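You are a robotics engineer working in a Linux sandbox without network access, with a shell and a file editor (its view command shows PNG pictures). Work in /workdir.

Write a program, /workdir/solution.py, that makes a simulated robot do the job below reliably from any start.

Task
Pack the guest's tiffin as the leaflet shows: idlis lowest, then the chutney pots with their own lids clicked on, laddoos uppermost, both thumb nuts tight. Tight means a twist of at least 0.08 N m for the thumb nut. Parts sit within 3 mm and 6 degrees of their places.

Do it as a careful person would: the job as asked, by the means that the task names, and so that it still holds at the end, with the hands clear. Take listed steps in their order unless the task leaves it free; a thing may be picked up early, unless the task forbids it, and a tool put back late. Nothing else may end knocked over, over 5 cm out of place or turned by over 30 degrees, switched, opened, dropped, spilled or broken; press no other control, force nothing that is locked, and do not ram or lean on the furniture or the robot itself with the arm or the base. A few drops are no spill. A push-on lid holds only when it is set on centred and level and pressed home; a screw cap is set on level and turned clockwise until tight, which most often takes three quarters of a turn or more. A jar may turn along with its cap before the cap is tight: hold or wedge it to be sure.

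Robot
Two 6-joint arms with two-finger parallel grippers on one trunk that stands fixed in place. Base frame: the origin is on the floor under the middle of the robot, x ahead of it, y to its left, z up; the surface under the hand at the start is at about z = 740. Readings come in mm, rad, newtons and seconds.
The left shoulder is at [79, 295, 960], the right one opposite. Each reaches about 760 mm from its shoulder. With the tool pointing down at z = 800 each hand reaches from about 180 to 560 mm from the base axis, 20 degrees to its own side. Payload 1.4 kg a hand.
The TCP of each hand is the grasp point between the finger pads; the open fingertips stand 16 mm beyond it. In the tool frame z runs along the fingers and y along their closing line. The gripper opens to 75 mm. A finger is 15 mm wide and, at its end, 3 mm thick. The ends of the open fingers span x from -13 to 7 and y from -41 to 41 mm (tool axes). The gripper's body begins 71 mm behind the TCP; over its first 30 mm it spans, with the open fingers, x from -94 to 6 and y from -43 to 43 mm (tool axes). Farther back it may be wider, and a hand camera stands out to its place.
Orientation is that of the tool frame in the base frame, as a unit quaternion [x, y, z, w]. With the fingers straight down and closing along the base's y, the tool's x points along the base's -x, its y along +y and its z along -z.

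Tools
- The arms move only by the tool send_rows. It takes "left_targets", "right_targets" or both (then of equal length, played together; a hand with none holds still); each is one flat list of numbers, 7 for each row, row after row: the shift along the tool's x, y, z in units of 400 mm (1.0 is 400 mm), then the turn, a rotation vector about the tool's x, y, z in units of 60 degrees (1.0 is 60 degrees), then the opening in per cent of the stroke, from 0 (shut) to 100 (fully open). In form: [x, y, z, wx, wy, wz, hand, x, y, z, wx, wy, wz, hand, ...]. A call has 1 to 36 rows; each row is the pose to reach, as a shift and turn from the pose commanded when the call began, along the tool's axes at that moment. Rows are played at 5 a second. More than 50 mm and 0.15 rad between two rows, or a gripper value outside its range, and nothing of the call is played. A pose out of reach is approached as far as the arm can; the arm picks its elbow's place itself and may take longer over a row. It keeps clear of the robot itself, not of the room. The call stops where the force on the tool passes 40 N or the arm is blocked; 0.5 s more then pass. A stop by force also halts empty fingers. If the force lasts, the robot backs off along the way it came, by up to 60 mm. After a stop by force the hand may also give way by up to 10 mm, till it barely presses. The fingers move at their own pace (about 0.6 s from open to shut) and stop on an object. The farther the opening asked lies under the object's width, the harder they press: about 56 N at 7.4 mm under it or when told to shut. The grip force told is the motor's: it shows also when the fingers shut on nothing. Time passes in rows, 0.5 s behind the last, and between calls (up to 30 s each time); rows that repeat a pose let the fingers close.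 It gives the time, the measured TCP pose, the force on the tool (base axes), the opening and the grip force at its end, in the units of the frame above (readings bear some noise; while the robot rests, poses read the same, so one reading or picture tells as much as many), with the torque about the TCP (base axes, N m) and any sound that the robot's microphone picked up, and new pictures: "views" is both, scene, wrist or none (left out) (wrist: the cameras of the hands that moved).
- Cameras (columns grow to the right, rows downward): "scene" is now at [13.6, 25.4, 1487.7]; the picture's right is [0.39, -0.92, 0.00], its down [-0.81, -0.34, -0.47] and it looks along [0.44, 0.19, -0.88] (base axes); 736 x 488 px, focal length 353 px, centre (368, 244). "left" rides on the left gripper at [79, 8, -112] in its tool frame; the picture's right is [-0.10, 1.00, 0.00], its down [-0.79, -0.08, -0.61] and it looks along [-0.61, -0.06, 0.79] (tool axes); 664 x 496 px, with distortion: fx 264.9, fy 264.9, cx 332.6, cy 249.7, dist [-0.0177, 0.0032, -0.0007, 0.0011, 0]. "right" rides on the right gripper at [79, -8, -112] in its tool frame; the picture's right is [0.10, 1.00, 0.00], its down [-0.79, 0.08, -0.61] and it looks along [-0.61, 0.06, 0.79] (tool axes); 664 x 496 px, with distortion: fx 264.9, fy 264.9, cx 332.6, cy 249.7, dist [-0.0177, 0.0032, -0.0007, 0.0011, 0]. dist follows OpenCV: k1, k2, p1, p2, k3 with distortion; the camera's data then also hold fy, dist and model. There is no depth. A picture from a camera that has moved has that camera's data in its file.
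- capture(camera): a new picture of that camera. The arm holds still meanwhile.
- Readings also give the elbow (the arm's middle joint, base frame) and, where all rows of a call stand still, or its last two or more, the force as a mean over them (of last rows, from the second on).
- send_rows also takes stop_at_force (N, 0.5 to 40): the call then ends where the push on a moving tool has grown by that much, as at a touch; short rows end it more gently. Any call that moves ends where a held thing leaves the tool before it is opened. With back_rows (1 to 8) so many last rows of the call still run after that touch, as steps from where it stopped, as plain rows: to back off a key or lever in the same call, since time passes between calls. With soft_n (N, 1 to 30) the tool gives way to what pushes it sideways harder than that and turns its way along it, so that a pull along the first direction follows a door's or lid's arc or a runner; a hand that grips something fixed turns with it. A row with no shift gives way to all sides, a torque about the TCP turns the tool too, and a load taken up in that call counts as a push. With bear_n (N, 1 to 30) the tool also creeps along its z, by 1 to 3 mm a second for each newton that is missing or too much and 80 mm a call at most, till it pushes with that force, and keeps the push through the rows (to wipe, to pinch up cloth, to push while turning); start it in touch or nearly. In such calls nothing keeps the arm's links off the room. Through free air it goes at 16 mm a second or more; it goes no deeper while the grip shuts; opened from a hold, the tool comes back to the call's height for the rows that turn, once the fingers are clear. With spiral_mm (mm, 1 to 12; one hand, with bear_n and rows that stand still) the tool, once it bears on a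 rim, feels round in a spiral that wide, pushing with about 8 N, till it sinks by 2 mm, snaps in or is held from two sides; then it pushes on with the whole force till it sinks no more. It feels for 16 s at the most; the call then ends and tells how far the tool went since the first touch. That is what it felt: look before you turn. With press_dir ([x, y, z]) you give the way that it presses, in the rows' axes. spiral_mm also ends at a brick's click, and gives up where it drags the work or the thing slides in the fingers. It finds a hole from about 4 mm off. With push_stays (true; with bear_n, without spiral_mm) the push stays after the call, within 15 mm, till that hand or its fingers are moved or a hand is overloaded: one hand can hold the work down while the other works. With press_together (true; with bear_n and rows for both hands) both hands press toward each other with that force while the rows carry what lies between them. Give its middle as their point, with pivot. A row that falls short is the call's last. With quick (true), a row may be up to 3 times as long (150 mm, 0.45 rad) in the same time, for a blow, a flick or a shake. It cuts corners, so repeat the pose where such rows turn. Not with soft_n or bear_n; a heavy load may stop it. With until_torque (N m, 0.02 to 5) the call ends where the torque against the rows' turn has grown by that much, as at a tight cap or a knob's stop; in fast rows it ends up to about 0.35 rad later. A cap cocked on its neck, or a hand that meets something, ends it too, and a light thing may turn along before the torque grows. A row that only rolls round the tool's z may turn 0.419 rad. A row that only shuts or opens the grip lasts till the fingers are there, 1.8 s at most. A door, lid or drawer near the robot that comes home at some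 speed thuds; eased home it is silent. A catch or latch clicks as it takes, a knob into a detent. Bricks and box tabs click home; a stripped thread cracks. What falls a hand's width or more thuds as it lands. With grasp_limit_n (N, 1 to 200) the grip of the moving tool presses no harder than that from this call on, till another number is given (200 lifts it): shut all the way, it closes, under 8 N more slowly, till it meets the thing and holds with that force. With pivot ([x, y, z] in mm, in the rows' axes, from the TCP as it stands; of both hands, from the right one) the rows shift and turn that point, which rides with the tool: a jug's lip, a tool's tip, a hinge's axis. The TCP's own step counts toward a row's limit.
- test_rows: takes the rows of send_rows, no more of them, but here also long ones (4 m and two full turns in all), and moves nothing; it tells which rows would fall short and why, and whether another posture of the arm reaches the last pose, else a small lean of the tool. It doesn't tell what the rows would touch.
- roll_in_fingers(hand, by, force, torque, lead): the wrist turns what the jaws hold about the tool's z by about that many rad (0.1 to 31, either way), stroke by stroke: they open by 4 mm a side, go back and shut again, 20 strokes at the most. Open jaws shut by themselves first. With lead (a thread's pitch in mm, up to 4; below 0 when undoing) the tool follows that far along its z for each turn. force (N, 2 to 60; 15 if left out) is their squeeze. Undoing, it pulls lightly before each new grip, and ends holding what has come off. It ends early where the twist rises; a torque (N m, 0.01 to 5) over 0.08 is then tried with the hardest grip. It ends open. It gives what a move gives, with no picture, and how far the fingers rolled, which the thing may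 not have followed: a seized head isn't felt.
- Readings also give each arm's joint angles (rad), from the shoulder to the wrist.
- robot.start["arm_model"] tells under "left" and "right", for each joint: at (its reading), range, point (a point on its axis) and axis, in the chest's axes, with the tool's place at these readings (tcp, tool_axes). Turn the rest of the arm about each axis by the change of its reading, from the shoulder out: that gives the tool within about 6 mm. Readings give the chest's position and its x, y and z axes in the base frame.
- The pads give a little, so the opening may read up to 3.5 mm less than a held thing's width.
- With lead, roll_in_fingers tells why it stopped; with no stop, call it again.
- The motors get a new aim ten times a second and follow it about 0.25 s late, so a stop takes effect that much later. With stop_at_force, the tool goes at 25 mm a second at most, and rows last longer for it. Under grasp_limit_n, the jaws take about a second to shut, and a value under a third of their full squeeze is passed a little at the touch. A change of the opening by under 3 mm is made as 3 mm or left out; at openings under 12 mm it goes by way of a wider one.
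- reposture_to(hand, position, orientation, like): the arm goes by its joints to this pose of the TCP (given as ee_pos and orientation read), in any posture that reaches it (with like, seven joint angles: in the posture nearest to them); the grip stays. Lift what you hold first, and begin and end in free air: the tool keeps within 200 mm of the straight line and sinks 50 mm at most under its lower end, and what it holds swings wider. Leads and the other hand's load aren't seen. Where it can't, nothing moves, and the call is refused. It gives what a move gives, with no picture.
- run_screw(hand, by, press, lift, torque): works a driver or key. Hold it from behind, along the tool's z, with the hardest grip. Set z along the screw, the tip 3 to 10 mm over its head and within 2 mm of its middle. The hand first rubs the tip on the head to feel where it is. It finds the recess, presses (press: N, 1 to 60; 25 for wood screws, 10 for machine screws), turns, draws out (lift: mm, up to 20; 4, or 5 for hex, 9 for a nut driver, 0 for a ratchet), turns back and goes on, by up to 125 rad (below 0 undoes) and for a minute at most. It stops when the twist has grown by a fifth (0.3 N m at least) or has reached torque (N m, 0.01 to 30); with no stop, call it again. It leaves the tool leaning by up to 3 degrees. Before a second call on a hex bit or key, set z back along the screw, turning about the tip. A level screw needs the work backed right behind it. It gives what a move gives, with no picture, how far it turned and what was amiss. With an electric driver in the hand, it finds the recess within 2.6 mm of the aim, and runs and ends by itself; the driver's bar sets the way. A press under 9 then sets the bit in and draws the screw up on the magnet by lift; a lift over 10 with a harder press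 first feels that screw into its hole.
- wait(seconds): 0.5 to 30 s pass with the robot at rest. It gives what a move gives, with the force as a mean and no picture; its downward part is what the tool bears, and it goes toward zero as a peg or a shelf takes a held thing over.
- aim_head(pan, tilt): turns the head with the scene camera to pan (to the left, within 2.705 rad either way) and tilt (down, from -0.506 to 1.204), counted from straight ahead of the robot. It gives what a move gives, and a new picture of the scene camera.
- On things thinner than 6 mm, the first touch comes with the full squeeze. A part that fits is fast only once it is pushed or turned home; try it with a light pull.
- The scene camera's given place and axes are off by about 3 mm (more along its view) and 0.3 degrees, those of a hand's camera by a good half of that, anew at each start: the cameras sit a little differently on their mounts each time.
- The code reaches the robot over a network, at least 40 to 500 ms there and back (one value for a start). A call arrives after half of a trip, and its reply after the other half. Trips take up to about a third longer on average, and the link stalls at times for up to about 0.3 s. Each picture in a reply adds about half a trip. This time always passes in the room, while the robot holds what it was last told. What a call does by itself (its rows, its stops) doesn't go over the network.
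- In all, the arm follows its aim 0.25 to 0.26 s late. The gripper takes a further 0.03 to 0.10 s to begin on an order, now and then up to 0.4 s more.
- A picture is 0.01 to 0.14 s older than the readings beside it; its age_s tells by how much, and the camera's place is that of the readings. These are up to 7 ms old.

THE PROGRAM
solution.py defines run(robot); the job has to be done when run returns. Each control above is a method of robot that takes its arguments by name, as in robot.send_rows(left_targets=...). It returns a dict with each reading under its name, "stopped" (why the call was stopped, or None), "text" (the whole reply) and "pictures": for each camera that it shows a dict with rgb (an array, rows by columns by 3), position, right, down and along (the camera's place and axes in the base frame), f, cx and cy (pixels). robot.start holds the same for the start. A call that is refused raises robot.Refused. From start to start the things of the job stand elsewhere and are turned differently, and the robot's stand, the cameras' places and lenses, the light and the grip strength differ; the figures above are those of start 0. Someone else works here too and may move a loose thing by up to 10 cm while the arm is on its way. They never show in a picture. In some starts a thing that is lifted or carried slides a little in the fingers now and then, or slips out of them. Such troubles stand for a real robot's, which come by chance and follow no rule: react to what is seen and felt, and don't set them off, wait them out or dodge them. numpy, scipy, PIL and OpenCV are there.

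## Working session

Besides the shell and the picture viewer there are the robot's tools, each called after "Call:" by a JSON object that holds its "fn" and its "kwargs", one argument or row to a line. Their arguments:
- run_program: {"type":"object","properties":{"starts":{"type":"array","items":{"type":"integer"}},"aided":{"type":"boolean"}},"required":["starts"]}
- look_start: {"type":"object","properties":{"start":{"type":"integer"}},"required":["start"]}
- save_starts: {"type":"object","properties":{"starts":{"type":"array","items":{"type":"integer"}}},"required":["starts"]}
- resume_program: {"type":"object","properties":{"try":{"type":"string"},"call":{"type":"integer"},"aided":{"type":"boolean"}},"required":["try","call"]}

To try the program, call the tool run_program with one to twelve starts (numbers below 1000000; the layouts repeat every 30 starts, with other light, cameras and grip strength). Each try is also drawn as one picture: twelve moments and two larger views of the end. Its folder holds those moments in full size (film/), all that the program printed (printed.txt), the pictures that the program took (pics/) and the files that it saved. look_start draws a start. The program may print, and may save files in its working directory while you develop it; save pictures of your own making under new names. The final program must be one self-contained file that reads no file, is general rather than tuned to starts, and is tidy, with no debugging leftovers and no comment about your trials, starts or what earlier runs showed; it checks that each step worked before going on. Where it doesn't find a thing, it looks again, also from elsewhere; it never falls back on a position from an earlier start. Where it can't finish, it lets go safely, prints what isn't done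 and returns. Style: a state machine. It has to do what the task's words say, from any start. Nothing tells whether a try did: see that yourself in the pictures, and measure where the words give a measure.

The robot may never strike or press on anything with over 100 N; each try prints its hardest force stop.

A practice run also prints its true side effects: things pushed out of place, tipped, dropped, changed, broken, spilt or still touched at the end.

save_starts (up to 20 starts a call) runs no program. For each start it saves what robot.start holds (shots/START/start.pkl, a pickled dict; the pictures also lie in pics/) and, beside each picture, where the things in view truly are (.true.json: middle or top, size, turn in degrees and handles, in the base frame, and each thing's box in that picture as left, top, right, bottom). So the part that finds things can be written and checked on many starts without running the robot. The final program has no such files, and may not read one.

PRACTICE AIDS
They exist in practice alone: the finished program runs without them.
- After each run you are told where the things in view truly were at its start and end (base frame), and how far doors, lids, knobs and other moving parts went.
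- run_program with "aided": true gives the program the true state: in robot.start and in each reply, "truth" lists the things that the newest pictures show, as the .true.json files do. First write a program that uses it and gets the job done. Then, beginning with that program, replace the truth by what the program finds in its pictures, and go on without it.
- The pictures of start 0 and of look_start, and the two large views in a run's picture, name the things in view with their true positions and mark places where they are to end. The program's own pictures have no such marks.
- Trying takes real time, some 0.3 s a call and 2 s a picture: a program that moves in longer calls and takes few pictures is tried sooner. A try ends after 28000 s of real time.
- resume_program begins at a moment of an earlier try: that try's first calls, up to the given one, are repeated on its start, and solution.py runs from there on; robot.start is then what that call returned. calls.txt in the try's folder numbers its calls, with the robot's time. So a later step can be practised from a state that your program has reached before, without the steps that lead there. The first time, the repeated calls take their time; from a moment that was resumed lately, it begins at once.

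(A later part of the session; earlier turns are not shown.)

```bash
cd /workdir && cat src/06_world.py
```

```text
# ------------------------------------------------------------------ the table and what is on it

LYING = spread(0.1, 10, 15, 0.2)
WANDER = spread(0.09, 0.09, 0.35, 0.35)
SLIDING = spread(5, 5, 3, 3) * [1, 1, 1, 1, 0.3, 1]
TRUSTED, SURE, AT_ODDS = 0.55, 0.75, 30.0


class Thing(Body):
    def __init__(self, belief, kind):
        super().__init__(belief, None, np.eye(4), LYING)
        self.kind = kind
        self.doubted = False    # it was not seen where it should have been
        self.pinch = None       # where it is held, tool axes
        self.failed_grasps = []

    @property
    def held(self):
        return self.parent is not None and not isinstance(self.parent, Thing)

    @property
    def loose(self):
        return self.parent is None

    def jolt(self, share=1.0):
        """Allows for this thing's having been bumped, or having slid in the fingers."""
        if self.held:
            self.loosen(share * (SLIDING if self.kind.skin is None else SLIDING * [0.3, 0.5, 0, 1, 1, 1]), self.pinch)
        elif self.loose:
            self.belief.loosen(self, share * spread(0, 5, 8, 0))
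        else:
            guided = self.parent.kind is not TIN
            self.belief.loosen(self, share * (spread(0, 0.3, 0.3, 0) if guided else spread(0, 0, 3, 0)))
            self.parent.jolt(share if guided else 0.5 * share)

    def put_on(self, base):
        """Takes it that this thing was let go on another, or on the table, and may have settled."""
        placed = self.pose()
        if base is None:
            return self.reset(None, pose(rot_z(yaw_of(placed)), [*placed[:2, 3], TABLE_Z]), spread(0.1, 3, 3, 0.2))
        self.pass_to(base, spread(2, 1.5, 1.5, 1.5) if self.kind.skin is None else spread(0.5, 0, 2.0, 1.0))
        if self.kind.skin is not None:
            self.local = pose(np.eye(3), self.local[:3, 3])
        elif abs(yaw_of(self.local)) > 90 * DEG:
            self.local = self.local @ pose(rot_z(np.pi), np.zeros(3))

    def seat(self, place, guided):
        """Takes it that this thing rests level at the height of its place, and right on it if it is guided."""
        if guided:
            self.reset(self.parent, place, spread(0.15, 0.4, 0.4, 0.4))
        else:
            self.reset(self.parent, pose(np.eye(3), [*self.local[:2, 3], place[2, 3]]), spread(0.2, 0, 1.0, 0.4))

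    def hides(self, eye, points):
        """Which of these points (base frame) this thing covers for an eye above them."""
        back = inverse(self.pose())
        points, rays = carry(back, points), carry(back, eye) - carry(back, points)
        rays /= norm(rays)[:, None]
        z, climb = points[:, 2], rays[:, 2]
        hidden = np.zeros(len(points), bool)
        for x, bore, radius, low, high, rounding in self.kind.drums:
            start, flat = points[:, :2] - [x, 0], rays[:, :2]
            a, b = np.sum(flat * flat, axis=1) + 1e-9, np.sum(start * flat, axis=1)
            room = b * b - a * (np.sum(start * start, axis=1) - (radius + 0.7 - 0.15 * rounding) ** 2)
            near, far = ((-b + sign * np.sqrt(np.maximum(room, 0))) / a for sign in (-1, 1))
            entry = np.where((norm(start) < bore) & (z > low), far, np.maximum(near, 4))
            hidden |= (room > 0) & (far > 4) & (z + entry * climb < high - 0.2 * rounding) & (z + far * climb > low)
        return hidden


def opened(mask, size):
    """What remains of a region of the plan when all that is narrower than `size` is taken away."""
    return cv2.morphologyEx(mask.astype(np.uint8), cv2.MORPH_OPEN, square(size)) > 0


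def distance_to(mask):
    """The distance from a region of the plan, negative within it."""
    outside, inside = (cv2.distanceTransform(m.astype(np.uint8), cv2.DIST_L2, 5) for m in (~mask, mask))
    return np.clip(CELL * (outside - inside), -200, 200)


def hull_of(xy):
    mask = np.zeros(PLAN.shape[:2], np.uint8)
    if len(xy):
        cv2.fillConvexPoly(mask, cv2.convexHull(np.round(cells(xy)).astype(np.int32)), 1)
    return mask > 0


class Room:
    """The fixed things on and around the table, as the head sees them.

    Large pale things (walls, leaflets) count as tall and may lean away; others count as low.
    """

    def __init__(self):
        self.bare, self.green, self.pale = np.zeros((3, *PLAN.shape[:2]), bool)
        self.tall, self.low, self.tray = np.full((3, *PLAN.shape[:2]), 200, np.float32)
        self.front, self.eye = PLAN[0, 0, 0], None

    def take_in(self, picture, lens):
        colours, shown = plan_view(picture, lens, TABLE_Z + 5)
        self.bare |= shown & (likeness(colours, "table") > 0.5) & (colours.mean(axis=2) > 40)
        self.green |= shown & (likeness(colours, "tray") > 0.5)
        self.pale |= shown & (colours[..., 2] > 1.07 * colours[..., 0]) & (colours.mean(axis=2) > 60)
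        self.eye = lens[:3, 3]

    def work_out(self, things):
        """Makes the maps of distances, leaving out what the known things hide."""
        for thing in things:
            for solid in [solid for solid in thing.kind.drums if solid[2] > ROD_RADIUS]:
                points = carry(thing.pose(), skin_of([solid], 8.0))
                shadow = self.eye + (points - self.eye) * (self.eye[2] - TABLE_Z) / (self.eye[2] - points[:, 2:])
                self.bare |= hull_of(np.vstack([points, shadow])[:, :2])
        _, labels, stats, _ = cv2.connectedComponentsWithStats(opened(self.green, 8).astype(np.uint8))
        tray = hull_of(PLAN[(labels > 0) & (stats[labels, cv2.CC_STAT_AREA] * CELL ** 2 > 8000)])
        solid = ~opened(self.bare, 22) & (distance_to(tray) > 12)
        share = (~solid).mean(axis=1)
        first = np.argmax(share > 0.6 * share.max())
        solid[:first + 8] = opened(solid, 60)[first + 8]
        solid = opened(solid, 20)
        tall = opened(solid & ~opened(~self.pale, 70), 110)
        self.front = PLAN[first, 0, 0]
        self.tall, self.low, self.tray = distance_to(tall), distance_to(solid), distance_to(tray)

    def gaps(self, points):
        """How far points are from the robot's stand, from the fixed things and from the tray's rim."""
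        x, y, z = points.T
        height, at = z - TABLE_Z, cells(points[:, :2])
        return np.minimum.reduce([np.maximum(x - 150, z - 925), x - 90,
                                  sample(self.tall, cells(np.c_[x - 0.6 * height, y])) + 8,
                                  np.maximum(sample(self.low, at) + 0.3 * height, height - 110),
                                  np.maximum(np.abs(sample(self.tray, at) + 4) - 4, height - 10)])

    def free(self, points):
        """How far within the bare table these places lie."""
        at = cells(points[..., :2])
        return np.minimum.reduce([points[..., 0] - self.front, sample(self.low, at), sample(self.tray, at)])


def adrift(camera):
    """Whether too little is known of a camera's axes to look for each thing by itself."""
    return norm(camera.doubt()[:3]) > 1.2 * DEG


class World:
    """All that is known of the things, and the means to learn more from a picture."""

    def __init__(self):
        self.belief = Belief()
        self.things = []
        self.missing = [Thing(self.belief, kind) for kind in KINDS for _ in range(kind.count)]
        self.room = Room()

    def of_kind(self, kind):
        return [thing for thing in self.things if thing.kind is kind]

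    def lose(self, thing):
        self.things.remove(thing)
        self.missing.append(thing)
        thing.reset(None, thing.pose(), LYING)

    def measure(self, camera, body, sighting):
        placed, J = body.seen_from(camera)
        return sighting.root @ J, sighting.pull - sighting.root @ twist_between(sighting.placed, placed)

    def take_in(self, camera, pairs):
        """Updates the belief with pairs of a body and its sighting."""
        def measure():
            slopes, misfits = zip(*(self.measure(camera, *pair) for pair in pairs))
            return np.vstack(slopes), np.concatenate(misfits)
        if pairs:
            self.belief.update(measure)

    def in_plain_view(self, camera, kind, placed, things):
        """A test for points (camera axes) of a part at this pose: that none of these things covers them."""
        lens = camera.pose()
        way = placed[:3, 3] - lens[:3, 3]
        between = [other for other in things if norm(np.cross(other.pose()[:3, 3] - lens[:3, 3], way)) / norm(way)
                   < other.kind.radius + kind.radius + other.kind.height + kind.height]

        def visible(points):
            points = carry(lens, points)
            return ~np.any([np.zeros(len(points), bool)] + [other.hides(lens[:3, 3], points) for other in between], axis=0)
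        return visible

    def uncovered(self, camera, thing):
        others = [other for other in self.things if other is not thing or thing.kind.skin is None]
        return self.in_plain_view(camera, thing.kind, thing.pose(), others)

    def slack(self, camera, thing):
        """A thing's pose in a camera's axes, and generously how far it may be off."""
        placed, J = thing.seen_from(camera)
        root = in_axes(inverse(camera.pose())) * spread(0.3, 0.5, 1.0, 1.0)
        return placed, 2 * J @ self.belief.P @ J.T + root @ root.T

    def orient(self, picture, camera):
        """Finds how a camera that is not yet calibrated looks at the known things."""
        contours = []
        for thing in self.things:
            placed = thing.seen_from(camera)[0]
            if 60 < placed[2, 3] and norm(placed[:3, 3]) < 520:
                points, _, normals, seen = in_view(picture, thing.kind, placed, None)
                some = slice(None, None, 1 + len(points) // 24)
                if seen > 0.5:
                    contours.append((thing.kind.colour, carry(placed, points[some]), normals[some]))
        if contours:
            J = in_axes(camera.pose()).T @ camera.slopes()
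            return seek(picture, contours, np.zeros(3), 1.5 * J @ self.belief.P @ J.T, 700)
        return np.zeros(6)

    def tin_around(self, point):
        for tin in self.of_kind(TIN):
            x, y, z = carry(inverse(tin.pose()), point)
            if np.hypot(x, y) < TIN_RADIUS and 0 < z < TIN_TOP:
                return tin

    def recognise(self, picture, thing, placed, slack, visible, least):
        kind = thing.kind.in_shade if self.tin_around(thing.pose()[:3, 3]) else thing.kind
        sighting = fit(picture, kind, placed, slack, visible)
        if sighting and sighting.support > least and sighting.seen > 0.25 and (sighting.fill > 0.25 or not thing.loose):
            return sighting

    def follow(self, picture, camera):
        """Refines all things that a picture shows; gives the sightings that agree with each other."""
        lost_bearings = adrift(camera)
        turned_by = nudged(np.eye(4), self.orient(picture, camera)) if lost_bearings else np.eye(4)
        found, shares = {}, {}
        for thing in self.things:
            placed, slack = self.slack(camera, thing)
            if lost_bearings:
                placed, slack = turned_by @ placed, np.diag(spread(1.5, 1.5, 5, 5) ** 2)
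            visible = None if lost_bearings else self.uncovered(camera, thing)
            shares[thing] = in_view(picture, thing.kind, placed, visible)[3] if placed[2, 3] > 40 else 0.0
            if shares[thing] > 0.2 and (sighting := self.recognise(picture, thing, placed, slack, visible, TRUSTED)):
                found[thing] = sighting
        while found:
            surprises = self.belief.surprises([self.measure(camera, *pair) for pair in found.items()])
            if max(surprises) < AT_ODDS:
                break
            del found[list(found)[np.argmax(surprises)]]
        if lost_bearings and len(found) < max(3, sum(share > 0.7 for share in shares.values()) / 2):
            return {}
        self.take_in(camera, list(found.items()))
        for thing in sorted(shares, key=lambda thing: -shares[thing] * thing.kind.radius):
            if thing not in found and shares[thing] > 0.35 and (sighting := self.trace(picture, camera, thing)):
                found[thing] = sighting
            if thing in found or shares[thing] > 0.7:
                thing.doubted = thing not in found
        return found

    def trace(self, picture, camera, thing):
        """Looks for a thing a little way off its place."""
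        calm = self.belief.P.copy()
        thing.jolt()
        sighting = self.recognise(picture, thing, *self.slack(camera, thing), self.uncovered(camera, thing), SURE)
        if sighting and sighting.seen > 0.35 and self.belief.surprises([self.measure(camera, thing, sighting)])[0] < AT_ODDS:
            self.take_in(camera, [(thing, sighting)])
            return sighting
        self.belief.P = calm

    def discover(self, picture, camera, wanted, least=SURE):
        """Looks all over a picture for things that are missing or are not where they were."""
        lens, wanted, found = camera.pose(), list(wanted), {}
        root = in_axes(inverse(lens)) * spread(0.4, 8, 5, 3)

        def lying_at(placed):
            return [thing for thing in self.things if not thing.held and footprint(thing.kind, thing.pose(), placed[:2, 3], 5)]

        others = [thing for thing in self.things if thing not in wanted]
        sightings = []
        for kind in [kind for kind in KINDS if any(thing.kind is kind for thing in wanted)]:
            for placed in candidates(picture, lens, kind):
                if not set(lying_at(placed)) & set(others) and lies_free(picture, kind, inverse(lens) @ placed) > 0.4:
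                    sightings.append(fit(picture, kind, inverse(lens) @ placed, root @ root.T,
                                         self.in_plain_view(camera, kind, placed, others)))
        for sighting in sorted(filter(None, sightings), key=lambda s: -merit(picture, s)):
            placed = lens @ sighting.placed
            placed = pose(rot_z(yaw_of(placed)), [*placed[:2, 3], sighting.kind.floor])
            ofkind = [thing for thing in wanted if thing.kind is sighting.kind]
            if merit(picture, sighting) < least or not ofkind or not set(lying_at(placed)) <= set(wanted):
                continue
            thing = min(ofkind, key=lambda t: 150.0 if t in self.missing else norm(t.pose()[:3, 3] - placed[:3, 3]))
            for other in lying_at(placed):
                self.lose(other)
            if thing in self.missing:
                self.missing.remove(thing)
                self.things.append(thing)
            wanted.remove(thing)
            thing.reset(None, placed, LYING)
            thing.doubted, found[thing] = False, sighting
            self.take_in(camera, [(thing, sighting)])
        return found

    def unaccounted(self):
        bases = [thing.parent for thing in self.things]
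        return self.missing + [thing for thing in self.things if thing.doubted and thing.loose and thing not in bases]


class Hand:
    """The estimate of where one gripper and its camera truly are."""

    def __init__(self, world, start, side):
        self.world, self.side = world, side
        self.chain = Chain(start, side)
        self.linkage = Linkage(world.belief, self.chain)
        self.tool = Body(world.belief, self.linkage, np.eye(4), WANDER)
        mount = inverse(self.chain.tool) @ Picture(start["pictures"][side], np.ones(3)).given
        self.camera = Body(world.belief, self.tool, mount, spread(0.2, 0.2, 1.6, 1.6))
        self.width, self.whites = STROKE, []

    @property
    def calibrated(self):
        return not adrift(self.camera)

    def read(self, reply):
        reading = pose(Rotation.from_quat(reply[self.side + "_orientation"]).as_matrix(), reply[self.side + "_ee_pos"])
        moved = twist_between(self.linkage.reading, reading)
        way = norm(moved[3:]) + 200 * norm(moved[:3])
        self.width = reply[self.side + "_width"]
        if way > 0.6:
            self.linkage.read(np.array(reply[self.side + "_joint angles"])[Chain.MOVING], reading)
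            kept = 0.93 * np.exp(-way / 200)
            self.tool.local = blend(np.eye(4), self.tool.local, kept)
            stretched = 1 + min(self.linkage.straying(self.linkage.pose()) / 0.13, 3) ** 2
            self.world.belief.fade(self.tool, kept, WANDER * np.repeat([1, stretched], 3))

    def picture(self, reply):
        """The hand camera's picture; its first pictures, from high above, tell the table's colour."""
        if len(self.whites) < 5:
            self.whites.append(Picture(reply["pictures"][self.side]).white)
        picture = Picture(reply["pictures"][self.side], np.median(self.whites, axis=0))
        picture.hide_hand(inverse(self.camera.local), self.width)
        return picture

    def find_fingers(self, picture):
        """Learns how the camera sits from the outline of the fully open fingers."""
        sighting = fit(picture, FINGERS, inverse(self.camera.local), np.diag(spread(0.2, 0.2, 2, 2) ** 2))
        if sighting and sighting.support > 0.7:
            self.world.take_in(self.camera, [(self.tool, sighting)])


class Head:
    def __init__(self, world):
        self.world = world
        self.neck = Body(world.belief, None, np.eye(4), np.zeros(6))
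        self.camera = Body(world.belief, self.neck, np.eye(4), spread(0.3, 0.3, 2.5, 4.0))

    def picture(self, reply):
        picture = Picture(reply["pictures"]["scene"])
        self.neck.reset(None, picture.given, spread(0.05, 0.05, 0.5, 0.5))
        return picture
```

```bash
cd /workdir && cat src/07_planning.py
```

```text
# ------------------------------------------------------------------ planning

LEEWAY = 0.05           # rad that joints keep from their limits
PITCHES = np.array([0, 8, 16, 24, 32, 39, 45, 51]) * DEG
HOVER = 45.0            # way of the fingers from the first look to the grasp
ELBOW_ROOM = 30.0       # that the frame keeps from other things
SNUG = 6                # by which the fingers open around a thing inside a tin
NUT_PLAY = 9            # by which the fingers open between two strokes
WRIST_OFFSET = 44.0     # of the roll axis from the fingertips
# The robot keeps the corners of the gripper's body and the camera ahead of its stand or above it.
CORNERS = np.array([[x, y, -62, 1] for x in (-94, 6) for y in (-43, 43)] + [[98, 0, -120, 1], [98, 0, -94, 1]], float)
KEEP_AHEAD, KEEP_ABOVE = 164.0, 945.0


@dataclass
class Grip:
    """How a kind of part is taken."""
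    height: float       # of the pinch above the part's foot
    depth: float        # of the fingertips below the pinch
    width: float        # of the part between the fingers
    gap: float          # how much wider the fingers come
    force: float
    give: float = 0.0   # how far it may be set down out of level and still settle
    weight: float = 0.2


GRIPS = {FRAME: Grip(ROD_TOP - 28, 12, 6, 24, 200, weight=3.3), TIN: Grip(TIN_TOP - 12, 12, 3, 20, 200, weight=0.8),
         LID: Grip(KNOB_TOP - 8, 7, 2 * KNOB_RADIUS, 18, 50), HANDLE: Grip(GRIP_Z, 9, 2 * GRIP_RADIUS, 18, 50),
         IDLI: Grip(10.5, 4.5, 40, 12, 1.5, 17 * DEG), LADDOO: Grip(16, 4.5, 32, 12, 1.5, 9 * DEG),
         NUT: Grip(8, 5, 23, 14, 18), **{pot: Grip(21, 6, 36, 14, 14) for pot in POTS},
         **{cap: Grip(6.5, 4.5, 40, 14, 14) for cap in CAPS}}


# Where a fingertip can bear on a part to draw it along.
DRAG_POINTS = {LID: arc(0, LID_TOP, 40, spacing=10)[:, :3], HANDLE: np.array([[x, 0, STRIP_TOP] for x in (-52, 52)]),
               **{cap: arc(0, cap.height, 6)[:, :3] for cap in CAPS}}


def pinch_point(pitch, depth):
    """The point between the fingers that lies so far above their lowest corner."""
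    middle = FINGER_X - 7.0 + 2.5 * pitch
    return np.array([middle, 0, FINGER_END - (depth - (FINGER_X - middle) * np.sin(pitch)) / np.cos(pitch)])


def grasps(kind):
    """Tool poses in a part's axes, by family; those of a family differ only by the part's symmetry."""
    grip = GRIPS[kind]
    if kind is TIN:
        holds = [((TIN_RADIUS - 2) * heading(a), a + side * 90 * DEG)
                 for a in np.arange(60, 121, 10) * DEG for side in (1, -1)]
    elif kind is FRAME:
        holds = [(ROD_X * heading(0), side * a) for a in np.arange(70, 111, 20) * DEG for side in (1, -1)]
    else:
        holds = [(np.zeros(3), yaw) for yaw in (np.arange(0, 180, 15) * DEG if kind is LID else [0.0])]
    families = []
    for (point, yaw), pitch in itertools.product(holds, PITCHES):
        R = tool_axes(yaw, pitch)
        families.append(symmetries(kind) @ pose(R, point + grip.height * UP - R @ pinch_point(pitch, grip.depth)))
    return np.array(families)


def symmetries(kind):
    return np.array([pose(rot_z(a), np.zeros(3)) for a in np.arange(0, 360, 180 if kind.skin is None else 10) * DEG])


def pinch_of(kind, grasp):
    """The point of a part (its own axes) at which a grasp pinches it."""
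    return carry(grasp, pinch_point(pitch_of(grasp), GRIPS[kind].depth))


def pitch_of(tool):
    return np.arccos(np.clip(-tool[..., 2, 2], -1, 1))


def backed_off(tool, way):
    return shifted(tool, -way * tool[:3, 2])


class Clutter:
    """All that a hand has to stay clear of."""

    FAR = 25.0

    def __init__(self, world, without=()):
        self.room = world.room
        drums = []
        for thing in world.things:
            if thing not in without and not thing.held:
                for x, bore, radius, low, high, rounding in thing.kind.drums:
                    foot = carry(thing.pose(), [x, 0, 0])
                    drums.append([*foot[:2], bore, radius, foot[2] + low, foot[2] + high, rounding])
        self.drums = np.array(drums).reshape(-1, 7)
        self.rods = [[x, y, z] for x, y, _, radius, low, high, _ in drums if radius == ROD_RADIUS
                     for z in np.arange(high - ROD_RADIUS, low, -4)]

    def gap(self, points, table=TABLE_Z):
        """The least distance from these points to anything."""
        least = min(self.FAR, points[:, 2].min() - table, self.room.gaps(points).min())
        points = points[points[:, 2] < self.drums[:, 5].max(initial=0) + self.FAR]
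        if not len(points):
            return least
        low, high = points.min(axis=0) - self.FAR, points.max(axis=0) + self.FAR
        reach = self.drums[:, 3:4]
        near = np.all((self.drums[:, :2] + reach > low[:2]) & (self.drums[:, :2] - reach < high[:2]), axis=1)
        for x, y, bore, radius, foot, top, rounding in self.drums[near & (self.drums[:, 5] > low[2])]:
            px, py, pz = points[points[:, 2] < top + least].T
            if len(px):
                r = np.hypot(px - x, py - y)
                side = np.maximum(r - radius, bore - r) + rounding
                up = np.maximum(pz - top, foot - pz) + rounding
                outside = np.hypot(np.maximum(side, 0), np.maximum(up, 0))
                least = min(least, (outside + np.minimum(np.maximum(side, up), 0)).min() - rounding)
        return least

    def gap_at(self, tool, shape, table=TABLE_Z):
        """The same for an arm at a pose.  The rods are so thin that they could pass between its points."""
        gap = self.gap(carry(tool, shape.points), table)
        return min(gap, shape.distance(tool, np.array(self.rods)) - ROD_RADIUS) if self.rods else gap

    def gap_along(self, poses, shape, table=TABLE_Z, enough=-np.inf):
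        least = self.FAR
        for T in poses:
            least = min(least, self.gap_at(T, shape, table))
            if least < enough:
                break
        return least


def straight(start, end, spacing):
    twist = twist_between(start, end)
    count = int(max(norm(twist[3:]), 100 * norm(twist[:3])) / spacing) + 1
    return np.array([nudged(start, twist * k / count) for k in range(count + 1)])


def strain(hand, poses):
    """The cost of working near the arm's limits at these poses; endless beyond them."""
    leeway = hand.chain.leeway(hand.linkage.postures(poses)).min(axis=(0, 1))
    x, _, z, _ = np.moveaxis(poses @ CORNERS.T, -2, 0)
    room = np.minimum(np.maximum(x - KEEP_AHEAD, z - KEEP_ABOVE), 4 * (z - TABLE_Z - 7)).min(axis=(0, -1))
    cost = 3 * np.clip(1 - leeway / 0.25, 0, 1) ** 2 + 15 * np.clip(1 - room / 32, 0, 1) ** 2
    return np.where((leeway > LEEWAY) & (room > 0), cost, np.inf)


def crowding(gap):
    """The cost of passing something at this distance."""
    return np.inf if gap < -1.5 else 12 * np.exp(-gap / 2.5)


def cheapest(costs, extra):
    """The least of costs[i] + extra(i) with its index; extra is dear to work out and never negative."""
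    best = (np.inf, None)
    for i in np.argsort(costs):
        if costs[i] >= best[0] - 0.2:
            break
        best = min(best, (costs[i] + extra(i), i), key=lambda pair: pair[0])
    return best


def hover_over(tools, loose):
    """Where the fingers start their way in: along themselves, but straight down into the tiffin."""
    hovers = tools.copy()
    hovers[..., :3, 3] += 10 * UP - HOVER * (tools[..., :3, 2] if loose else -UP)
    return hovers


def best_pick(hand, clutter, thing, tools):
    """Of these tool poses, the best to come in to and to lift a thing from: cost and index."""
    grip, hovers = GRIPS[thing.kind], hover_over(tools, thing.loose)
    shape, costs = Shape(hand, grip.width + (grip.gap if thing.loose else SNUG)), strain(hand, np.array([tools, hovers]))
    for other, failed in thing.failed_grasps:
        if other is hand:
            costs += 6 * (np.abs(tools[:, :3] - failed[:3]) / [0.3, 0.3, 0.3, 15] < 1).all(axis=(1, 2))
    return cheapest(costs, lambda i: crowding(clutter.gap_along(straight(tools[i], hovers[i], 20), shape, TABLE_Z - 8, -1.5)))


def best_place(hand, clutter, kind, tools, rise, extra=0.0):
    """Of these tool poses, the best to come straight down to from `rise` above: cost and index."""
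    tops = tools.copy()
    tops[:, 2, 3] += rise
    shape = Shape(hand, GRIPS[kind].width + 5)
    return cheapest(strain(hand, np.array([tools, tops])) + extra,
                    lambda i: crowding(clutter.gap_at(tools[i], shape, TABLE_Z - 8)))


def rise_over(clutter, place):
    """How far over its place a part must be to be clear of all around it."""
    near = norm(clutter.drums[:, :2] - place[:2, 3]) - clutter.drums[:, 3] < 100
    return max(clutter.drums[near, 5].max(initial=TABLE_Z) + 14 - place[2, 3], 30.0)


def leanings(kind):
    """Turns about the closing line by which a part may be set down out of level."""
    give = GRIPS[kind].give
    return np.unique(np.clip(np.array([0, 8.5, 17, -8.5, -17]) * DEG, -give, give))


def leaned(tools, lean, pinch):
    """Tool poses turned about the closing line through a point (tool axes)."""
    R = rot([0, -lean, 0])
    return tools @ pose(R, pinch - R @ pinch)


def plan_place(hand, clutter, kind, place, in_hand):
    """Cost and the part's pose for setting it down at `place` as it sits in the hand."""
    level = place @ symmetries(kind) @ inverse(in_hand)
    pinch = carry(in_hand, GRIPS[kind].height * UP)
    tools = np.concatenate([leaned(level, lean, pinch) for lean in leanings(kind)])
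    extra = np.repeat(np.abs(leanings(kind)) / (5 * DEG), len(level))
    cost, index = best_place(hand, clutter, kind, tools, rise_over(clutter, place), extra)
    return cost, None if index is None else tools[index] @ in_hand


def plan_transfer(hand, world, thing, place):
    """Cost and grasp (tool pose in the thing's axes) for bringing a thing to a place."""
    kind, before, after = thing.kind, Clutter(world), Clutter(world, without=[thing])
    families, chosen = grasps(kind), {}

    def both_ends_cost(i):
        cost, index = best_pick(hand, before, thing, thing.pose() @ families[i])
        if index is None:
            return np.inf
        chosen[i] = families[i][index]
        return cost + plan_place(hand, after, kind, place, inverse(chosen[i]))[0]

    cost, best = cheapest(pitch_of(families[:, 0]) / (20 * DEG), both_ends_cost)
    return cost, chosen.get(best) if np.isfinite(cost) else None


def lifted(hand, T, height):
    """T raised to a height, and drawn toward the shoulder as far as the arm's reach demands."""
    inward = np.r_[hand.chain.base[:2] - T[:2, 3], 0]
    poses = np.array([shifted(T, max(height - T[2, 3], 0) * UP + share * inward) for share in np.arange(0, 0.6, 0.02)])
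    reached = np.isfinite(strain(hand, poses[None]))
    return poses[np.argmax(reached)] if reached.any() else None


def swing(hand, start, end, spacing=12.0):
    """The tool's way between two poses when all joints turn evenly."""
    first, last = hand.chain.solve(np.array([start, end]))
    count = int(max(norm(end[:3, 3] - start[:3, 3]), 150 * np.abs(last - first).max()) / spacing) + 1
    return np.array([start] + [hand.chain.forward(first + (last - first) * k / count) for k in range(1, count)] + [end])


def plan_route(hand, clutter, start, goal, shape):
    """Legs from start to goal, as low as they are clear; None if there is no way."""
    ends = min(clutter.gap_at(T, shape) for T in (start, goal))
    best, best_gap = None, min(ends, 3.0) - 2.0
    for height in (0, 830, 870, 910, 950, 985, 1020, 1060):
        stops = [start, lifted(hand, start, height), lifted(hand, goal, height), goal]
        if any(stop is None for stop in stops) or np.isnan(hand.chain.solve(np.array(stops))).any():
            continue
        legs = [straight(*stops[:2], 12.0), swing(hand, *stops[1:3]), straight(*stops[2:], 12.0)]
        gap = min(clutter.gap_along(legs[1], shape, enough=best_gap) - 8,
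                  *(clutter.gap_along(leg[1:-1], shape) + max(0, 10 - ends) for leg in legs[::2]))
        if gap > best_gap:
            best, best_gap = legs, gap
        if gap >= 9:
            break
    return best


def plan_view_of(hand, clutter, point):
    """A pose from which the hand's camera looks steeply down on a point."""
    poses, costs = [], []
    for yaw, pitch, way in itertools.product(np.arange(0, 360, 20) * DEG, PITCHES[:4], (170, 210, 250, 290, 330)):
        R, slant = tool_axes(yaw, pitch), pitch + 12 * DEG
        eye = point + way * (np.cos(slant) * UP - np.sin(slant) * heading(yaw))
        poses.append(pose(R, eye - R @ hand.camera.local[:3, 3]))
        costs.append(pitch / (10 * DEG) + way / 80 + norm(twist_between(hand.pose(), poses[-1])[:3]))
    cost, index = cheapest(costs + strain(hand, np.array([poses])), lambda i: crowding(clutter.gap_at(poses[i], hand.shape()) - 10))
    return poses[index] if np.isfinite(cost) else None


def astride(yaw, pitch):
    """The tool's pose for turning a nut whose foot is at the origin."""
    R, grip = tool_axes(yaw, pitch), GRIPS[NUT]
    return pose(R, grip.height * UP - R @ pinch_point(pitch, grip.depth))


def plan_stroke(hand, clutter, seat):
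    """The longest clockwise row of such poses by which a hand can turn a nut down to its seat."""
    shape, strokes = Shape(hand, GRIPS[NUT].width + NUT_PLAY), [[]]
    for pitch in PITCHES[:4]:
        tools = [astride(yaw, pitch) for yaw in np.arange(360, 0, -10) * DEG]
        placed = np.array([[shifted(tool, seat + height * UP) for tool in tools] for height in (0, 25)])
        clear = [cost < 2.5 and clutter.gap_at(tool, shape) > 2.5 for tool, cost in zip(placed[0], strain(hand, placed))]
        strokes += [[tool for tool, _ in run] for free, run in itertools.groupby(zip(2 * tools, 2 * clear), lambda pair: pair[1]) if free]
    return max(strokes, key=len)


def table_spots(xs, ys, yaws):
    return np.array([pose(rot_z(yaw), [x, y, TABLE_Z]) for x in xs for y in ys for yaw in yaws])


def spot_gaps(world, thing, spots):
    """For each spot, how far a thing set down there lies within the bare table, and from each other thing."""
    rim = thing.kind.bulk[thing.kind.bulk[:, 2] == 0]
    points = rim @ spots[:, :3, :3].transpose(0, 2, 1) + spots[:, None, :3, 3]
    gaps = {}
    for other in world.things:
        if other is not thing and not other.held:
            gaps[other] = np.min([norm(spots[:, :2, 3] + x * spots[:, :2, 0] - carry(other.pose(), [at, 0, 0])[:2]) - radius - reach
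                                  for x, _, radius, *_ in thing.kind.drums for at, _, reach, *_ in other.kind.drums], axis=0)
    return world.room.free(points).min(axis=1), gaps


def remoteness(hands, spots):
    """The cost of working at these spots with all of these hands."""
    way = np.max([norm(spots[:, :2, 3] - hand.chain.base[:2]) for hand in hands], axis=0)
    return np.maximum(way - 400, 0) / 12 + np.maximum(310 - spots[:, 0, 3], 0) / 8


def plan_drag(hand, world, thing):
    """Cost, tool pose (in the thing's axes) and new spot for drawing a flat thing toward the middle."""
    placed, clutter, best = thing.pose(), Clutter(world, [thing]), (np.inf, None, None)
    toward = np.r_[400, hand.chain.base[1] / 2] - placed[:2, 3]
    spots = np.array([shifted(placed, way * heading(np.arctan2(*toward[::-1]) + turn * DEG))
                      for way in (70, 40) for turn in (0, 25, -25, 50, -50)])
    free, gaps = spot_gaps(world, thing, spots)
    for spot in spots[np.min([free, *gaps.values()], axis=0) > 8][:1]:
        shift = spot[:3, 3] - placed[:3, 3]
        touches = carry(placed, DRAG_POINTS.get(thing.kind, np.zeros((0, 3))))
        for touch in touches[np.argsort(-touches @ shift)[:1]]:
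            rolls = np.array([rot_z(roll * DEG) for roll in (0, 45, -45, 90, -90)])
            tools = np.array([pose(R, touch + 3 * np.sin(pitch) * UP - R @ SHUT_TIP) for yaw in np.arange(0, 360, 15) * DEG
                              for pitch in PITCHES[2:] for R in tool_axes(yaw, pitch) @ rolls])
            ways = np.array([[shifted(tool, by) for tool in tools] for by in (0 * UP, 35 * UP, shift)])
            cost, index = cheapest(strain(hand, ways) + pitch_of(tools) / (20 * DEG), lambda i: crowding(min(
                clutter.gap_along(ways[:, i], Shape(hand, 0), TABLE_Z - 4), Clutter(world).gap_at(tools[i], Shape(hand, 0), 0) + 6)))
            if np.isfinite(cost):
                best = cost, inverse(placed) @ tools[index], spot
    return best


def plan_backdrop(hand, world, over):
    """A pose near `over` at which the hand's camera has the load against the bare table."""
    tools = np.array([shifted(over, way * heading(a * DEG)) for way in (110, 150) for a in range(0, 360, 20)])
    ends = tools @ hand.load.local @ np.array([[x, 0, 0, 1] for x in (-ROD_X, 0, ROD_X)]).T
    eyes = (tools @ hand.camera.local)[:, :, 3:]
    clutter = Clutter(world)

    def covered(i):
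        rays = (ends[i] - eyes[i])[:3].T
        behind = [ends[i, :3].T + rays * share * (TABLE_Z + 15 - ends[i, 2, :, None]) / rays[:, 2:] for share in (0.3, 0.6, 1.0)]
        return 0.3 * (clutter.FAR - clutter.gap(np.vstack(behind), 0)) + crowding(clutter.gap_at(tools[i], hand.shape()) - 8)

    cost, index = cheapest(strain(hand, tools[None]), covered)
    return tools[index] if np.isfinite(cost) else None


def plan_stand(world, hands, frame):
    """Where the frame is to stand so that both hands reach all of it, and the things in the way there."""
    spots = np.concatenate([[frame.pose()], table_spots(range(270, 460, 10), range(-120, 180, 10), np.arange(0, 180, 15) * DEG)])
    free, gaps = spot_gaps(world, frame, spots)
    cost = remoteness(hands, spots) + 1e3 * (free < 6)
    for x in (ROD_X + WRIST_OFFSET, -ROD_X - WRIST_OFFSET):
        cost += 3 * np.min([remoteness([hand], spots @ pose(np.eye(3), [x, 0, 0])) for hand in hands], axis=0)
    cost[1:] += 2
    for other, gap in gaps.items():
        fixed = other.kind.floor > TABLE_Z or other.kind is TIN
        cost += np.where(gap < ELBOW_ROOM, 1e3 if fixed else 5.0, 3 * np.clip((65 - gap) / (65 - ELBOW_ROOM), 0, 1) ** 2)
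    best = np.argmin(cost)
    return spots[best], [other for other, gap in gaps.items() if gap[best] < ELBOW_ROOM]


def plan_aside(world, hands, thing, stand):
    """Free spots, best first, where these hands can take a thing up again with the fingers straight down."""
    spots = table_spots(range(250, 560, 15), range(-420, 430, 15), np.arange(0, 180, 45 if thing.kind.skin is None else 180) * DEG)
    free, gaps = spot_gaps(world, thing, spots)
    gap = np.min([*gaps.values(), norm(spots[:, :2, 3] - stand[:2, 3]) - FRAME.radius - thing.kind.radius - 25], axis=0)
    cost = remoteness(hands, spots) + 1e3 * (free < 10) + 1e3 * (gap < 20) + np.maximum(55 - gap, 0) / 6
    return [spots[i] for i in np.argsort(cost)[:40:8] if cost[i] < 1e3]
```

```bash
cd /workdir && cat src/08_arm.py src/09_skills.py
```

```text
# ------------------------------------------------------------------ moving

class Setback(Exception):
    """A step did not go as planned."""


class Arm(Hand):
    """Moves one hand to true poses, and keeps the estimate up to date while it does."""

    MOST_ROWS = 36
    STRAY_PACE = 0.014      # rad a row: the readings cannot follow a faster change of the elbow's error
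    STIFFNESS = np.array([80, 80, 80, 10, 10, 10]) * 1e3    # of the joints, N mm per rad

    def __init__(self, robot, world, side):
        super().__init__(world, robot.start, side)
        self.robot, self.reply = robot, robot.start
        self.command = self.chain.tool
        self.opening = STROKE
        self.load = None
        self.parked = False

    def pose(self):
        return self.tool.pose()

    def take(self, reply):
        self.reply = reply
        self.read(reply)
        if reply["stopped"] or "out of reach" in reply["text"]:
            self.command = self.linkage.reading
        return reply

    def play(self, commands, opening=None, **options):
        """Sends commanded poses as rows, up to the first stop."""
        self.parked = False
        self.opening = self.opening if opening is None else float(np.clip(opening, 0, STROKE))
        path = [self.command]
        for command in commands:
            twist = twist_between(path[-1], command)
            count = int(max(norm(twist[3:]) / 45, norm(twist[:3]) / 0.14)) + 1
            path += [blend(path[-1], command, (k + 1) / count) for k in range(count)]
        for first in range(1, len(path), self.MOST_ROWS):
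            rows, origin = [], inverse(self.command)
            for self.command in path[first:first + self.MOST_ROWS]:
                step = origin @ self.command
                rows += [*step[:3, 3] / 400, *rotvec(step[:3, :3]) / (60 * DEG), 100 * self.opening / STROKE]
            reply = self.take(self.robot.send_rows(**{self.side + "_targets": [float(v) for v in rows]}, **options))
            if reply["stopped"]:
                break
        return self.reply

    def reading_for(self, true):
        return self.linkage.reading_for(true @ inverse(self.tool.local))

    def travel(self, legs, stride=28.0, lead=0.0, **options):
        """Follows legs of true poses, easing in and out of each; `lead` keeps that share of the present lag."""
        ahead = twist_between(self.burdened(self.linkage.reading), self.command)
        commands = []
        for leg in legs:
            steps = np.array([twist_between(a, b) for a, b in itertools.pairwise(leg)])
            way = np.r_[0, np.cumsum(np.max([norm(steps[:, 3:]), 300 * norm(steps[:, :3]),
                                             stride * np.abs(np.diff(self.linkage.straying(leg))) / self.STRAY_PACE], axis=0))]
            if way[-1] < 0.5:
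                continue
            count = int(way[-1] / stride + 2.5)
            speeds = np.minimum(np.minimum(np.arange(count), np.arange(count)[::-1]) + 1, 3)
            for station in np.interp(np.cumsum(speeds) / speeds.sum() * way[-1], way, np.arange(len(leg))):
                index = min(int(station), len(leg) - 2)
                true = nudged(leg[index], steps[index] * (station - index))
                commands.append(nudged(self.burdened(self.reading_for(true)), lead * ahead))
        return self.play(commands + commands[-1:], **options) if commands else self.reply

    def slide(self, goal, stride=6.0, **options):
        """Goes straight and slowly to a pose nearby."""
        return self.travel([straight(self.pose(), goal, 10.0)], stride, lead=0.7, **options)

    def miss(self, goal, marks):
        """How far points on the tool lie from where they would at the goal, sideways counting most."""
        return norm((carry(self.pose(), marks) - carry(goal, marks)) * [1, 1, 0.5]).max()

    def settle(self, goal, marks, tolerance=0.5, tries=5):
        """Works off the lag of the soft joints."""
        for _ in range(tries):
            if self.miss(goal, marks) < tolerance:
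                break
            twist = 0.7 * twist_between(self.pose(), goal)
            twist *= min(1.0, 6.0 / max(norm(twist[3:]), 100 * norm(twist[:3])))
            self.play([nudged(self.command, twist * share) for share in (0.5, 1.0, 1.0)])
        return self.miss(goal, marks)

    def shape(self):
        return Shape(self, max(self.width, self.opening), self.load)

    def go(self, goal):
        """Goes to a pose by a way that is clear of everything."""
        legs = plan_route(self, Clutter(self.world), self.pose(), goal, self.shape())
        if legs is None:
            raise Setback("no clear way for the %s hand" % self.side)
        if self.travel(legs)["stopped"]:
            raise Setback("the %s hand was stopped: %s" % (self.side, self.reply["stopped"]))

    def set_fingers(self, opening, force=200, rows=2):
        return self.play([self.command] * rows, opening, grasp_limit_n=force)

    def bearing(self, start, force, point):
        """The command that makes the soft joints bear down on a point of the tool where `start` holds them."""
        q = self.chain.solve(start)
        if np.isnan(q).any():
            return start
        _, points, axes = self.chain.frames(q)
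        moments = np.sum(np.cross(carry(start, point) - points, -force * UP) * axes, axis=1)
        return self.chain.forward(q + moments / self.STIFFNESS)

    def burdened(self, command, share=1.0):
        """The same for holding up the load."""
        if self.load is None:
            return command
        return self.bearing(command, -share * GRIPS[self.load.kind].weight, self.load.local[:3, 3])

    def look(self, least=SURE):
        """Takes a picture and learns from it; gives the things that it shows."""
        picture = self.picture(self.play([self.command], views="wrist"))
        found = self.world.follow(picture, self.camera)
        if self.calibrated:
            found.update(self.world.discover(picture, self.camera, self.world.unaccounted(), least))
        return found

    def inspect(self, thing):
        """Looks down on a thing from close above; tells whether it was seen."""
        view = plan_view_of(self, Clutter(self.world), carry(thing.pose(), thing.kind.height * UP))
        if view is not None:
            self.go(view)
        return thing in self.look()

    def rise(self):
        """Goes straight up until the hand and its load are clear of all around them."""
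        clutter, shape = Clutter(self.world), self.shape()
        ways = np.array([shifted(self.pose(), height * UP) for height in range(20, 220, 20)])
        ways = ways[np.cumprod(np.isfinite(strain(self, ways[None]))) > 0]
        if len(ways):
            self.slide(next((T for T in ways[1:] if clutter.gap_at(T, shape) > 15), ways[-1]), 10)

    def lower_and_open(self):
        """Lets the load go on whatever is under it."""
        self.slide(shifted(self.pose(), (TABLE_Z - self.load.pose()[2, 3]) * UP), stop_at_force=8)
        self.load = None
        self.set_fingers(self.width + 10, rows=3)
        self.rise()

    def park(self):
        """Goes high up, out of the other arm's way and the head's view."""
        if not self.parked:
            self.go(pose(tool_axes(0, 80 * DEG), self.chain.base * [1, 1, 0] + [330, 0, 1270]))
            self.parked = True


# ------------------------------------------------------------------ handling

FINGERTIPS = np.array([[0, 20, 10.0], [0, -20, 10.0]])
# Height of the underside of a part's holes above its foot.
HOLES_AT = {TIN: EAR_TOP - 3, LID: LID_TOP - 3, HANDLE: 0.0}
TIGHT = 0.15    # N m


def marks_of(kind):
    """Two points of a part that tell how well it lies."""
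    x = ROD_X if kind.skin is None else 0.0
    return np.array([[x, 0, HOLES_AT.get(kind, 0.0)], [-x, 0, HOLES_AT.get(kind, 0.0)]])


class Worker(Arm):
    """What one hand can do with the parts.  Goals are functions, as every picture moves them a little."""

    def sight(self, thing):
        """Makes sure that a thing is still where the hand is heading."""
        before = thing.pose()
        if thing not in self.look() and thing.loose:
            raise Setback("the %s is not to be seen" % thing.kind.name)
        moved = twist_between(before, thing.pose())
        if norm(moved[3:]) > 10 or (thing.kind.skin is None and norm(moved[:3]) > 10 * DEG):
            raise Setback("the %s has moved" % thing.kind.name)

    def grips(self, kind):
        width = GRIPS[kind].width
        return max(0.5 * width, width - 9, 1.8) < self.width < width + 6

    def load_marks(self):
        return carry(self.load.local, marks_of(self.load.kind))

    def pick(self, thing, grasp):
        kind, grip = thing.kind, GRIPS[thing.kind]

        def goal(back):
            return backed_off(thing.pose() @ grasp, back)

        self.set_fingers(grip.width + (grip.gap if thing.loose else SNUG), rows=1)
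        self.go(hover_over(thing.pose() @ grasp, thing.loose))
        self.sight(thing)
        near = kind.height - grip.height + grip.depth + 4
        above = goal(near) if thing.loose else shifted(goal(0), near * UP)
        self.slide(above, 10)
        self.sight(thing)
        self.settle(goal(near) if thing.loose else above, FINGERTIPS, 2.0)
        self.slide(goal(0))
        if self.settle(goal(0), FINGERTIPS, 0.9) > 3:
            raise Setback("the fingers do not get down to the %s" % kind.name)
        self.set_fingers(0, grip.force, 3)
        if not self.grips(kind):
            raise Setback("the fingers missed the %s" % kind.name)
        in_hand = inverse(self.pose()) @ thing.pose()
        thing.pinch = carry(in_hand, pinch_of(kind, grasp)) * [1, 0, 1]
        self.load = thing
        thing.reset(self.tool, shifted(in_hand, thing.pinch - carry(in_hand, pinch_of(kind, grasp))), np.zeros(6))
        thing.loosen(spread(2.5, 4.0, 1.0, 1.2) if kind.skin is None else spread(0.8, 0, 0.8, 1.0), thing.pinch)
        self.play([self.burdened(self.command, share) for share in (0.5, 1.0)])
        self.slide(shifted(self.pose(), 14 * UP))
        self.watch()

    def watch(self, sliding=1.0):
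        """Measures how the load sits in the fingers; tells whether it was seen."""
        thing = self.load
        if not self.grips(thing.kind):
            raise Setback("the %s has slipped out" % thing.kind.name)
        thing.jolt(0.2 * sliding)
        for frame in self.world.of_kind(FRAME):
            frame.jolt(0.04)
        return thing in self.look()

    def bring_over(self, target):
        """Carries the load over the pose target(); gives the tool's pose for each height above that."""
        thing, clutter = self.load, Clutter(self.world)
        placed = plan_place(self, clutter, thing.kind, target(), thing.local)[1]
        if placed is None:
            raise Setback("the %s cannot be put in as it is held" % thing.kind.name)
        variant, planned = inverse(target()) @ placed, target()

        def goal(height):
            return shifted(target() @ variant @ inverse(thing.local), height * UP)

        self.go(goal(rise_over(clutter, planned)))
        self.watch(2.0)
        if norm(target()[:3, 3] - planned[:3, 3]) > 10:
            return self.bring_over(target)
        return goal

    def line_up(self, goal, height, tolerance):
        """Brings the load exactly over its place."""
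        self.slide(goal(height + 1), 10)
        for _ in range(3):
            self.watch(0.4)
            if self.miss(goal(height), self.load_marks()) < 1.3 * tolerance:
                return
            self.settle(goal(height), self.load_marks(), tolerance, 3)

    def height_over(self, target):
        """How far the highest mark of the load still is above its place."""
        marks = marks_of(self.load.kind)
        return (carry(self.load.pose(), marks) - carry(target(), marks))[:, 2].max()

    def let_go(self, base, wider):
        """Opens the fingers and rises clear."""
        self.play([self.burdened(self.command, share) for share in (-0.5, -1.0)])
        thing, self.load = self.load, None
        grip = GRIPS[thing.kind]
        self.set_fingers(max(self.width, grip.width) + wider, rows=3)
        thing.put_on(base)
        self.slide(shifted(self.pose(), (thing.kind.height - grip.height + grip.depth + 12) * UP))

    def set_down(self, base, target):
        """Puts the load on the table or into a tin."""
        goal = self.bring_over(target)
        for height in (12.0,) if base is None else (base.kind.height + 2, 6.0):
            self.line_up(goal, height, 0.8 if base else 2.5)
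        self.slide(goal(0))
        self.settle(goal(-0.3), self.load_marks(), 0.8 if base else 2.0, 3)
        self.let_go(base, 5 if base else 12)

    def thread(self, frame, target):
        """Lowers the load with its holes over the rods."""
        thing = self.load
        goal = self.bring_over(target)
        entry = carry(frame.pose(), ROD_TOP * UP)[2] - carry(target(), marks_of(thing.kind))[:, 2].mean()
        within = entry - 12
        for attempt in range(6):
            if attempt and thing.doubted:
                self.measure_aside(goal(entry + 25))
            self.line_up(goal, entry + 4, 0.5)
            self.slide(goal(within), 2.5)
            self.watch()
            if self.height_over(target) < entry - 5:
                break
        else:
            raise Setback("the %s does not go onto the rods" % thing.kind.name)
        for height in np.linspace(within, 4, 2 + int(within / 60))[1:] if within > 10 else []:
            self.slide(goal(height), 8)
            self.watch()
        self.slide(goal(-2), 3)
        self.watch()
        self.let_go(frame, 10)

    def measure_aside(self, over):
        """Holds the load over the bare table for a moment, where steel shows well."""
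        self.slide(over, 10)
        aside = plan_backdrop(self, self.world, over)
        if aside is not None:
            self.go(aside)
            self.watch(3.0)
            self.go(over)

    def snap_on(self, pot, target):
        """Sets a lid on its pot and presses it home."""
        goal = self.bring_over(target)
        for height in (30, 10):
            self.line_up(goal, height, 0.6)
        self.slide(goal(-1), 2)
        self.settle(goal(0), self.load_marks(), 0.8, 2)
        self.set_fingers(0, 28)
        start, foot = self.command, self.load_marks()[0]
        for low, high in itertools.pairwise((0, 13, 18, 23, 28, 33)):
            reply = self.play([self.bearing(start, force, foot) for force in [*np.linspace(low, high, 7)[1:], high]])
            if "snap" in reply["text"] or reply["stopped"]:
                break
        if not reply["stopped"]:
            self.play([self.bearing(start, force, foot) for force in np.linspace(high, 0, 7)])
        if "snap" not in reply["text"]:
            self.slide(goal(35))
            raise Setback("the %s does not click on" % self.load.kind.name)
        self.let_go(pot, 5)

    def start_nut(self, frame, target):
        """Sets a nut on the end of its rod, where it sinks to the first turn of the thread."""
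        goal = self.bring_over(target)
        for _ in range(4):
            self.line_up(goal, NUT_SINKS + 4, 0.5)
            self.slide(goal(-2), 2)
            for radius in (0, 2, 3.5):
                if radius:
                    self.play([shifted(self.command, radius * heading(a * DEG) - UP) for a in range(0, 361, 30)]
                              + [shifted(self.command, -UP)])
                self.watch()
                if self.height_over(target) < NUT_SINKS / 2:
                    self.settle(goal(-0.5), self.load_marks(), 0.8, 2)
                    return self.let_go(frame, NUT_PLAY)
        raise Setback("the nut does not go onto its rod")

    def screw(self, nut, seat, stroke):
        """Turns a nut, stroke by stroke, until the twist rises at its seat (a height on the frame)."""
        def poses():
            return [shifted(tool, nut.pose()[:3, 3]) for tool in stroke]

        opening, advance = GRIPS[NUT].width + NUT_PLAY, LEAD * (len(stroke) - 1) / 36
        self.set_fingers(opening, rows=1)
        self.go(shifted(poses()[0], 45 * UP))
        self.look()
        self.slide(shifted(poses()[0], 14 * UP), 10)
        self.settle(shifted(poses()[0], 14 * UP), FINGERTIPS, 1.5, 3)
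        self.slide(poses()[0])
        for _ in range(int((nut.local[2, 3] - seat + 3) / advance) + 2):
            self.look()
            self.settle(poses()[0], FINGERTIPS, 1.2, 2)
            self.set_fingers(0, GRIPS[NUT].force)
            if not self.grips(NUT):
                raise Setback("the fingers missed the nut")
            start = yaw_of(self.pose())
            stopped = self.travel([poses()], 40, until_torque=TIGHT)["stopped"]
            turned = wrap(start - yaw_of(self.pose()) - 2.8) + 2.8
            self.set_fingers(opening)
            nut.local = shifted(nut.local, -LEAD * turned / (2 * np.pi) * UP)
            nut.belief.loosen(nut, spread(0, 0, 0, 0.1))
            nut.parent.jolt(0.3)
            if stopped and nut.local[2, 3] < seat + 2:
                return self.slide(shifted(self.pose(), 35 * UP))
            reached = min(int(turned / (10 * DEG) + 0.5), len(stroke) - 1)
            self.travel([[self.pose(), *poses()[reached::-1]]], 40)
        raise Setback("the nut does not get tight")

    def drag(self, thing, tool, shift):
        """Draws a flat thing over the table with the shut fingertips."""
        def goal(height):
            return shifted(thing.pose() @ tool, height * UP)

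        self.set_fingers(0, 10)
        self.go(goal(35))
        self.sight(thing)
        self.slide(goal(5))
        self.settle(goal(5), [SHUT_TIP], 1.5)
        self.slide(goal(0), 2)
        lag, start = twist_between(self.reading_for(goal(0)), self.command), goal(0)
        shares = np.r_[0, 0, 0, np.linspace(0, 1, 20), 1, 1]
        forces = np.r_[2, 4, np.full(22, 6), 0]
        self.play([self.bearing(nudged(self.reading_for(shifted(start, share * shift)), lag), force, SHUT_TIP)
                   for share, force in zip(shares, forces)])
        thing.local = shifted(thing.local, shift)
        thing.jolt(2.0)
        self.slide(shifted(self.pose(), 40 * UP))
        self.look()
```

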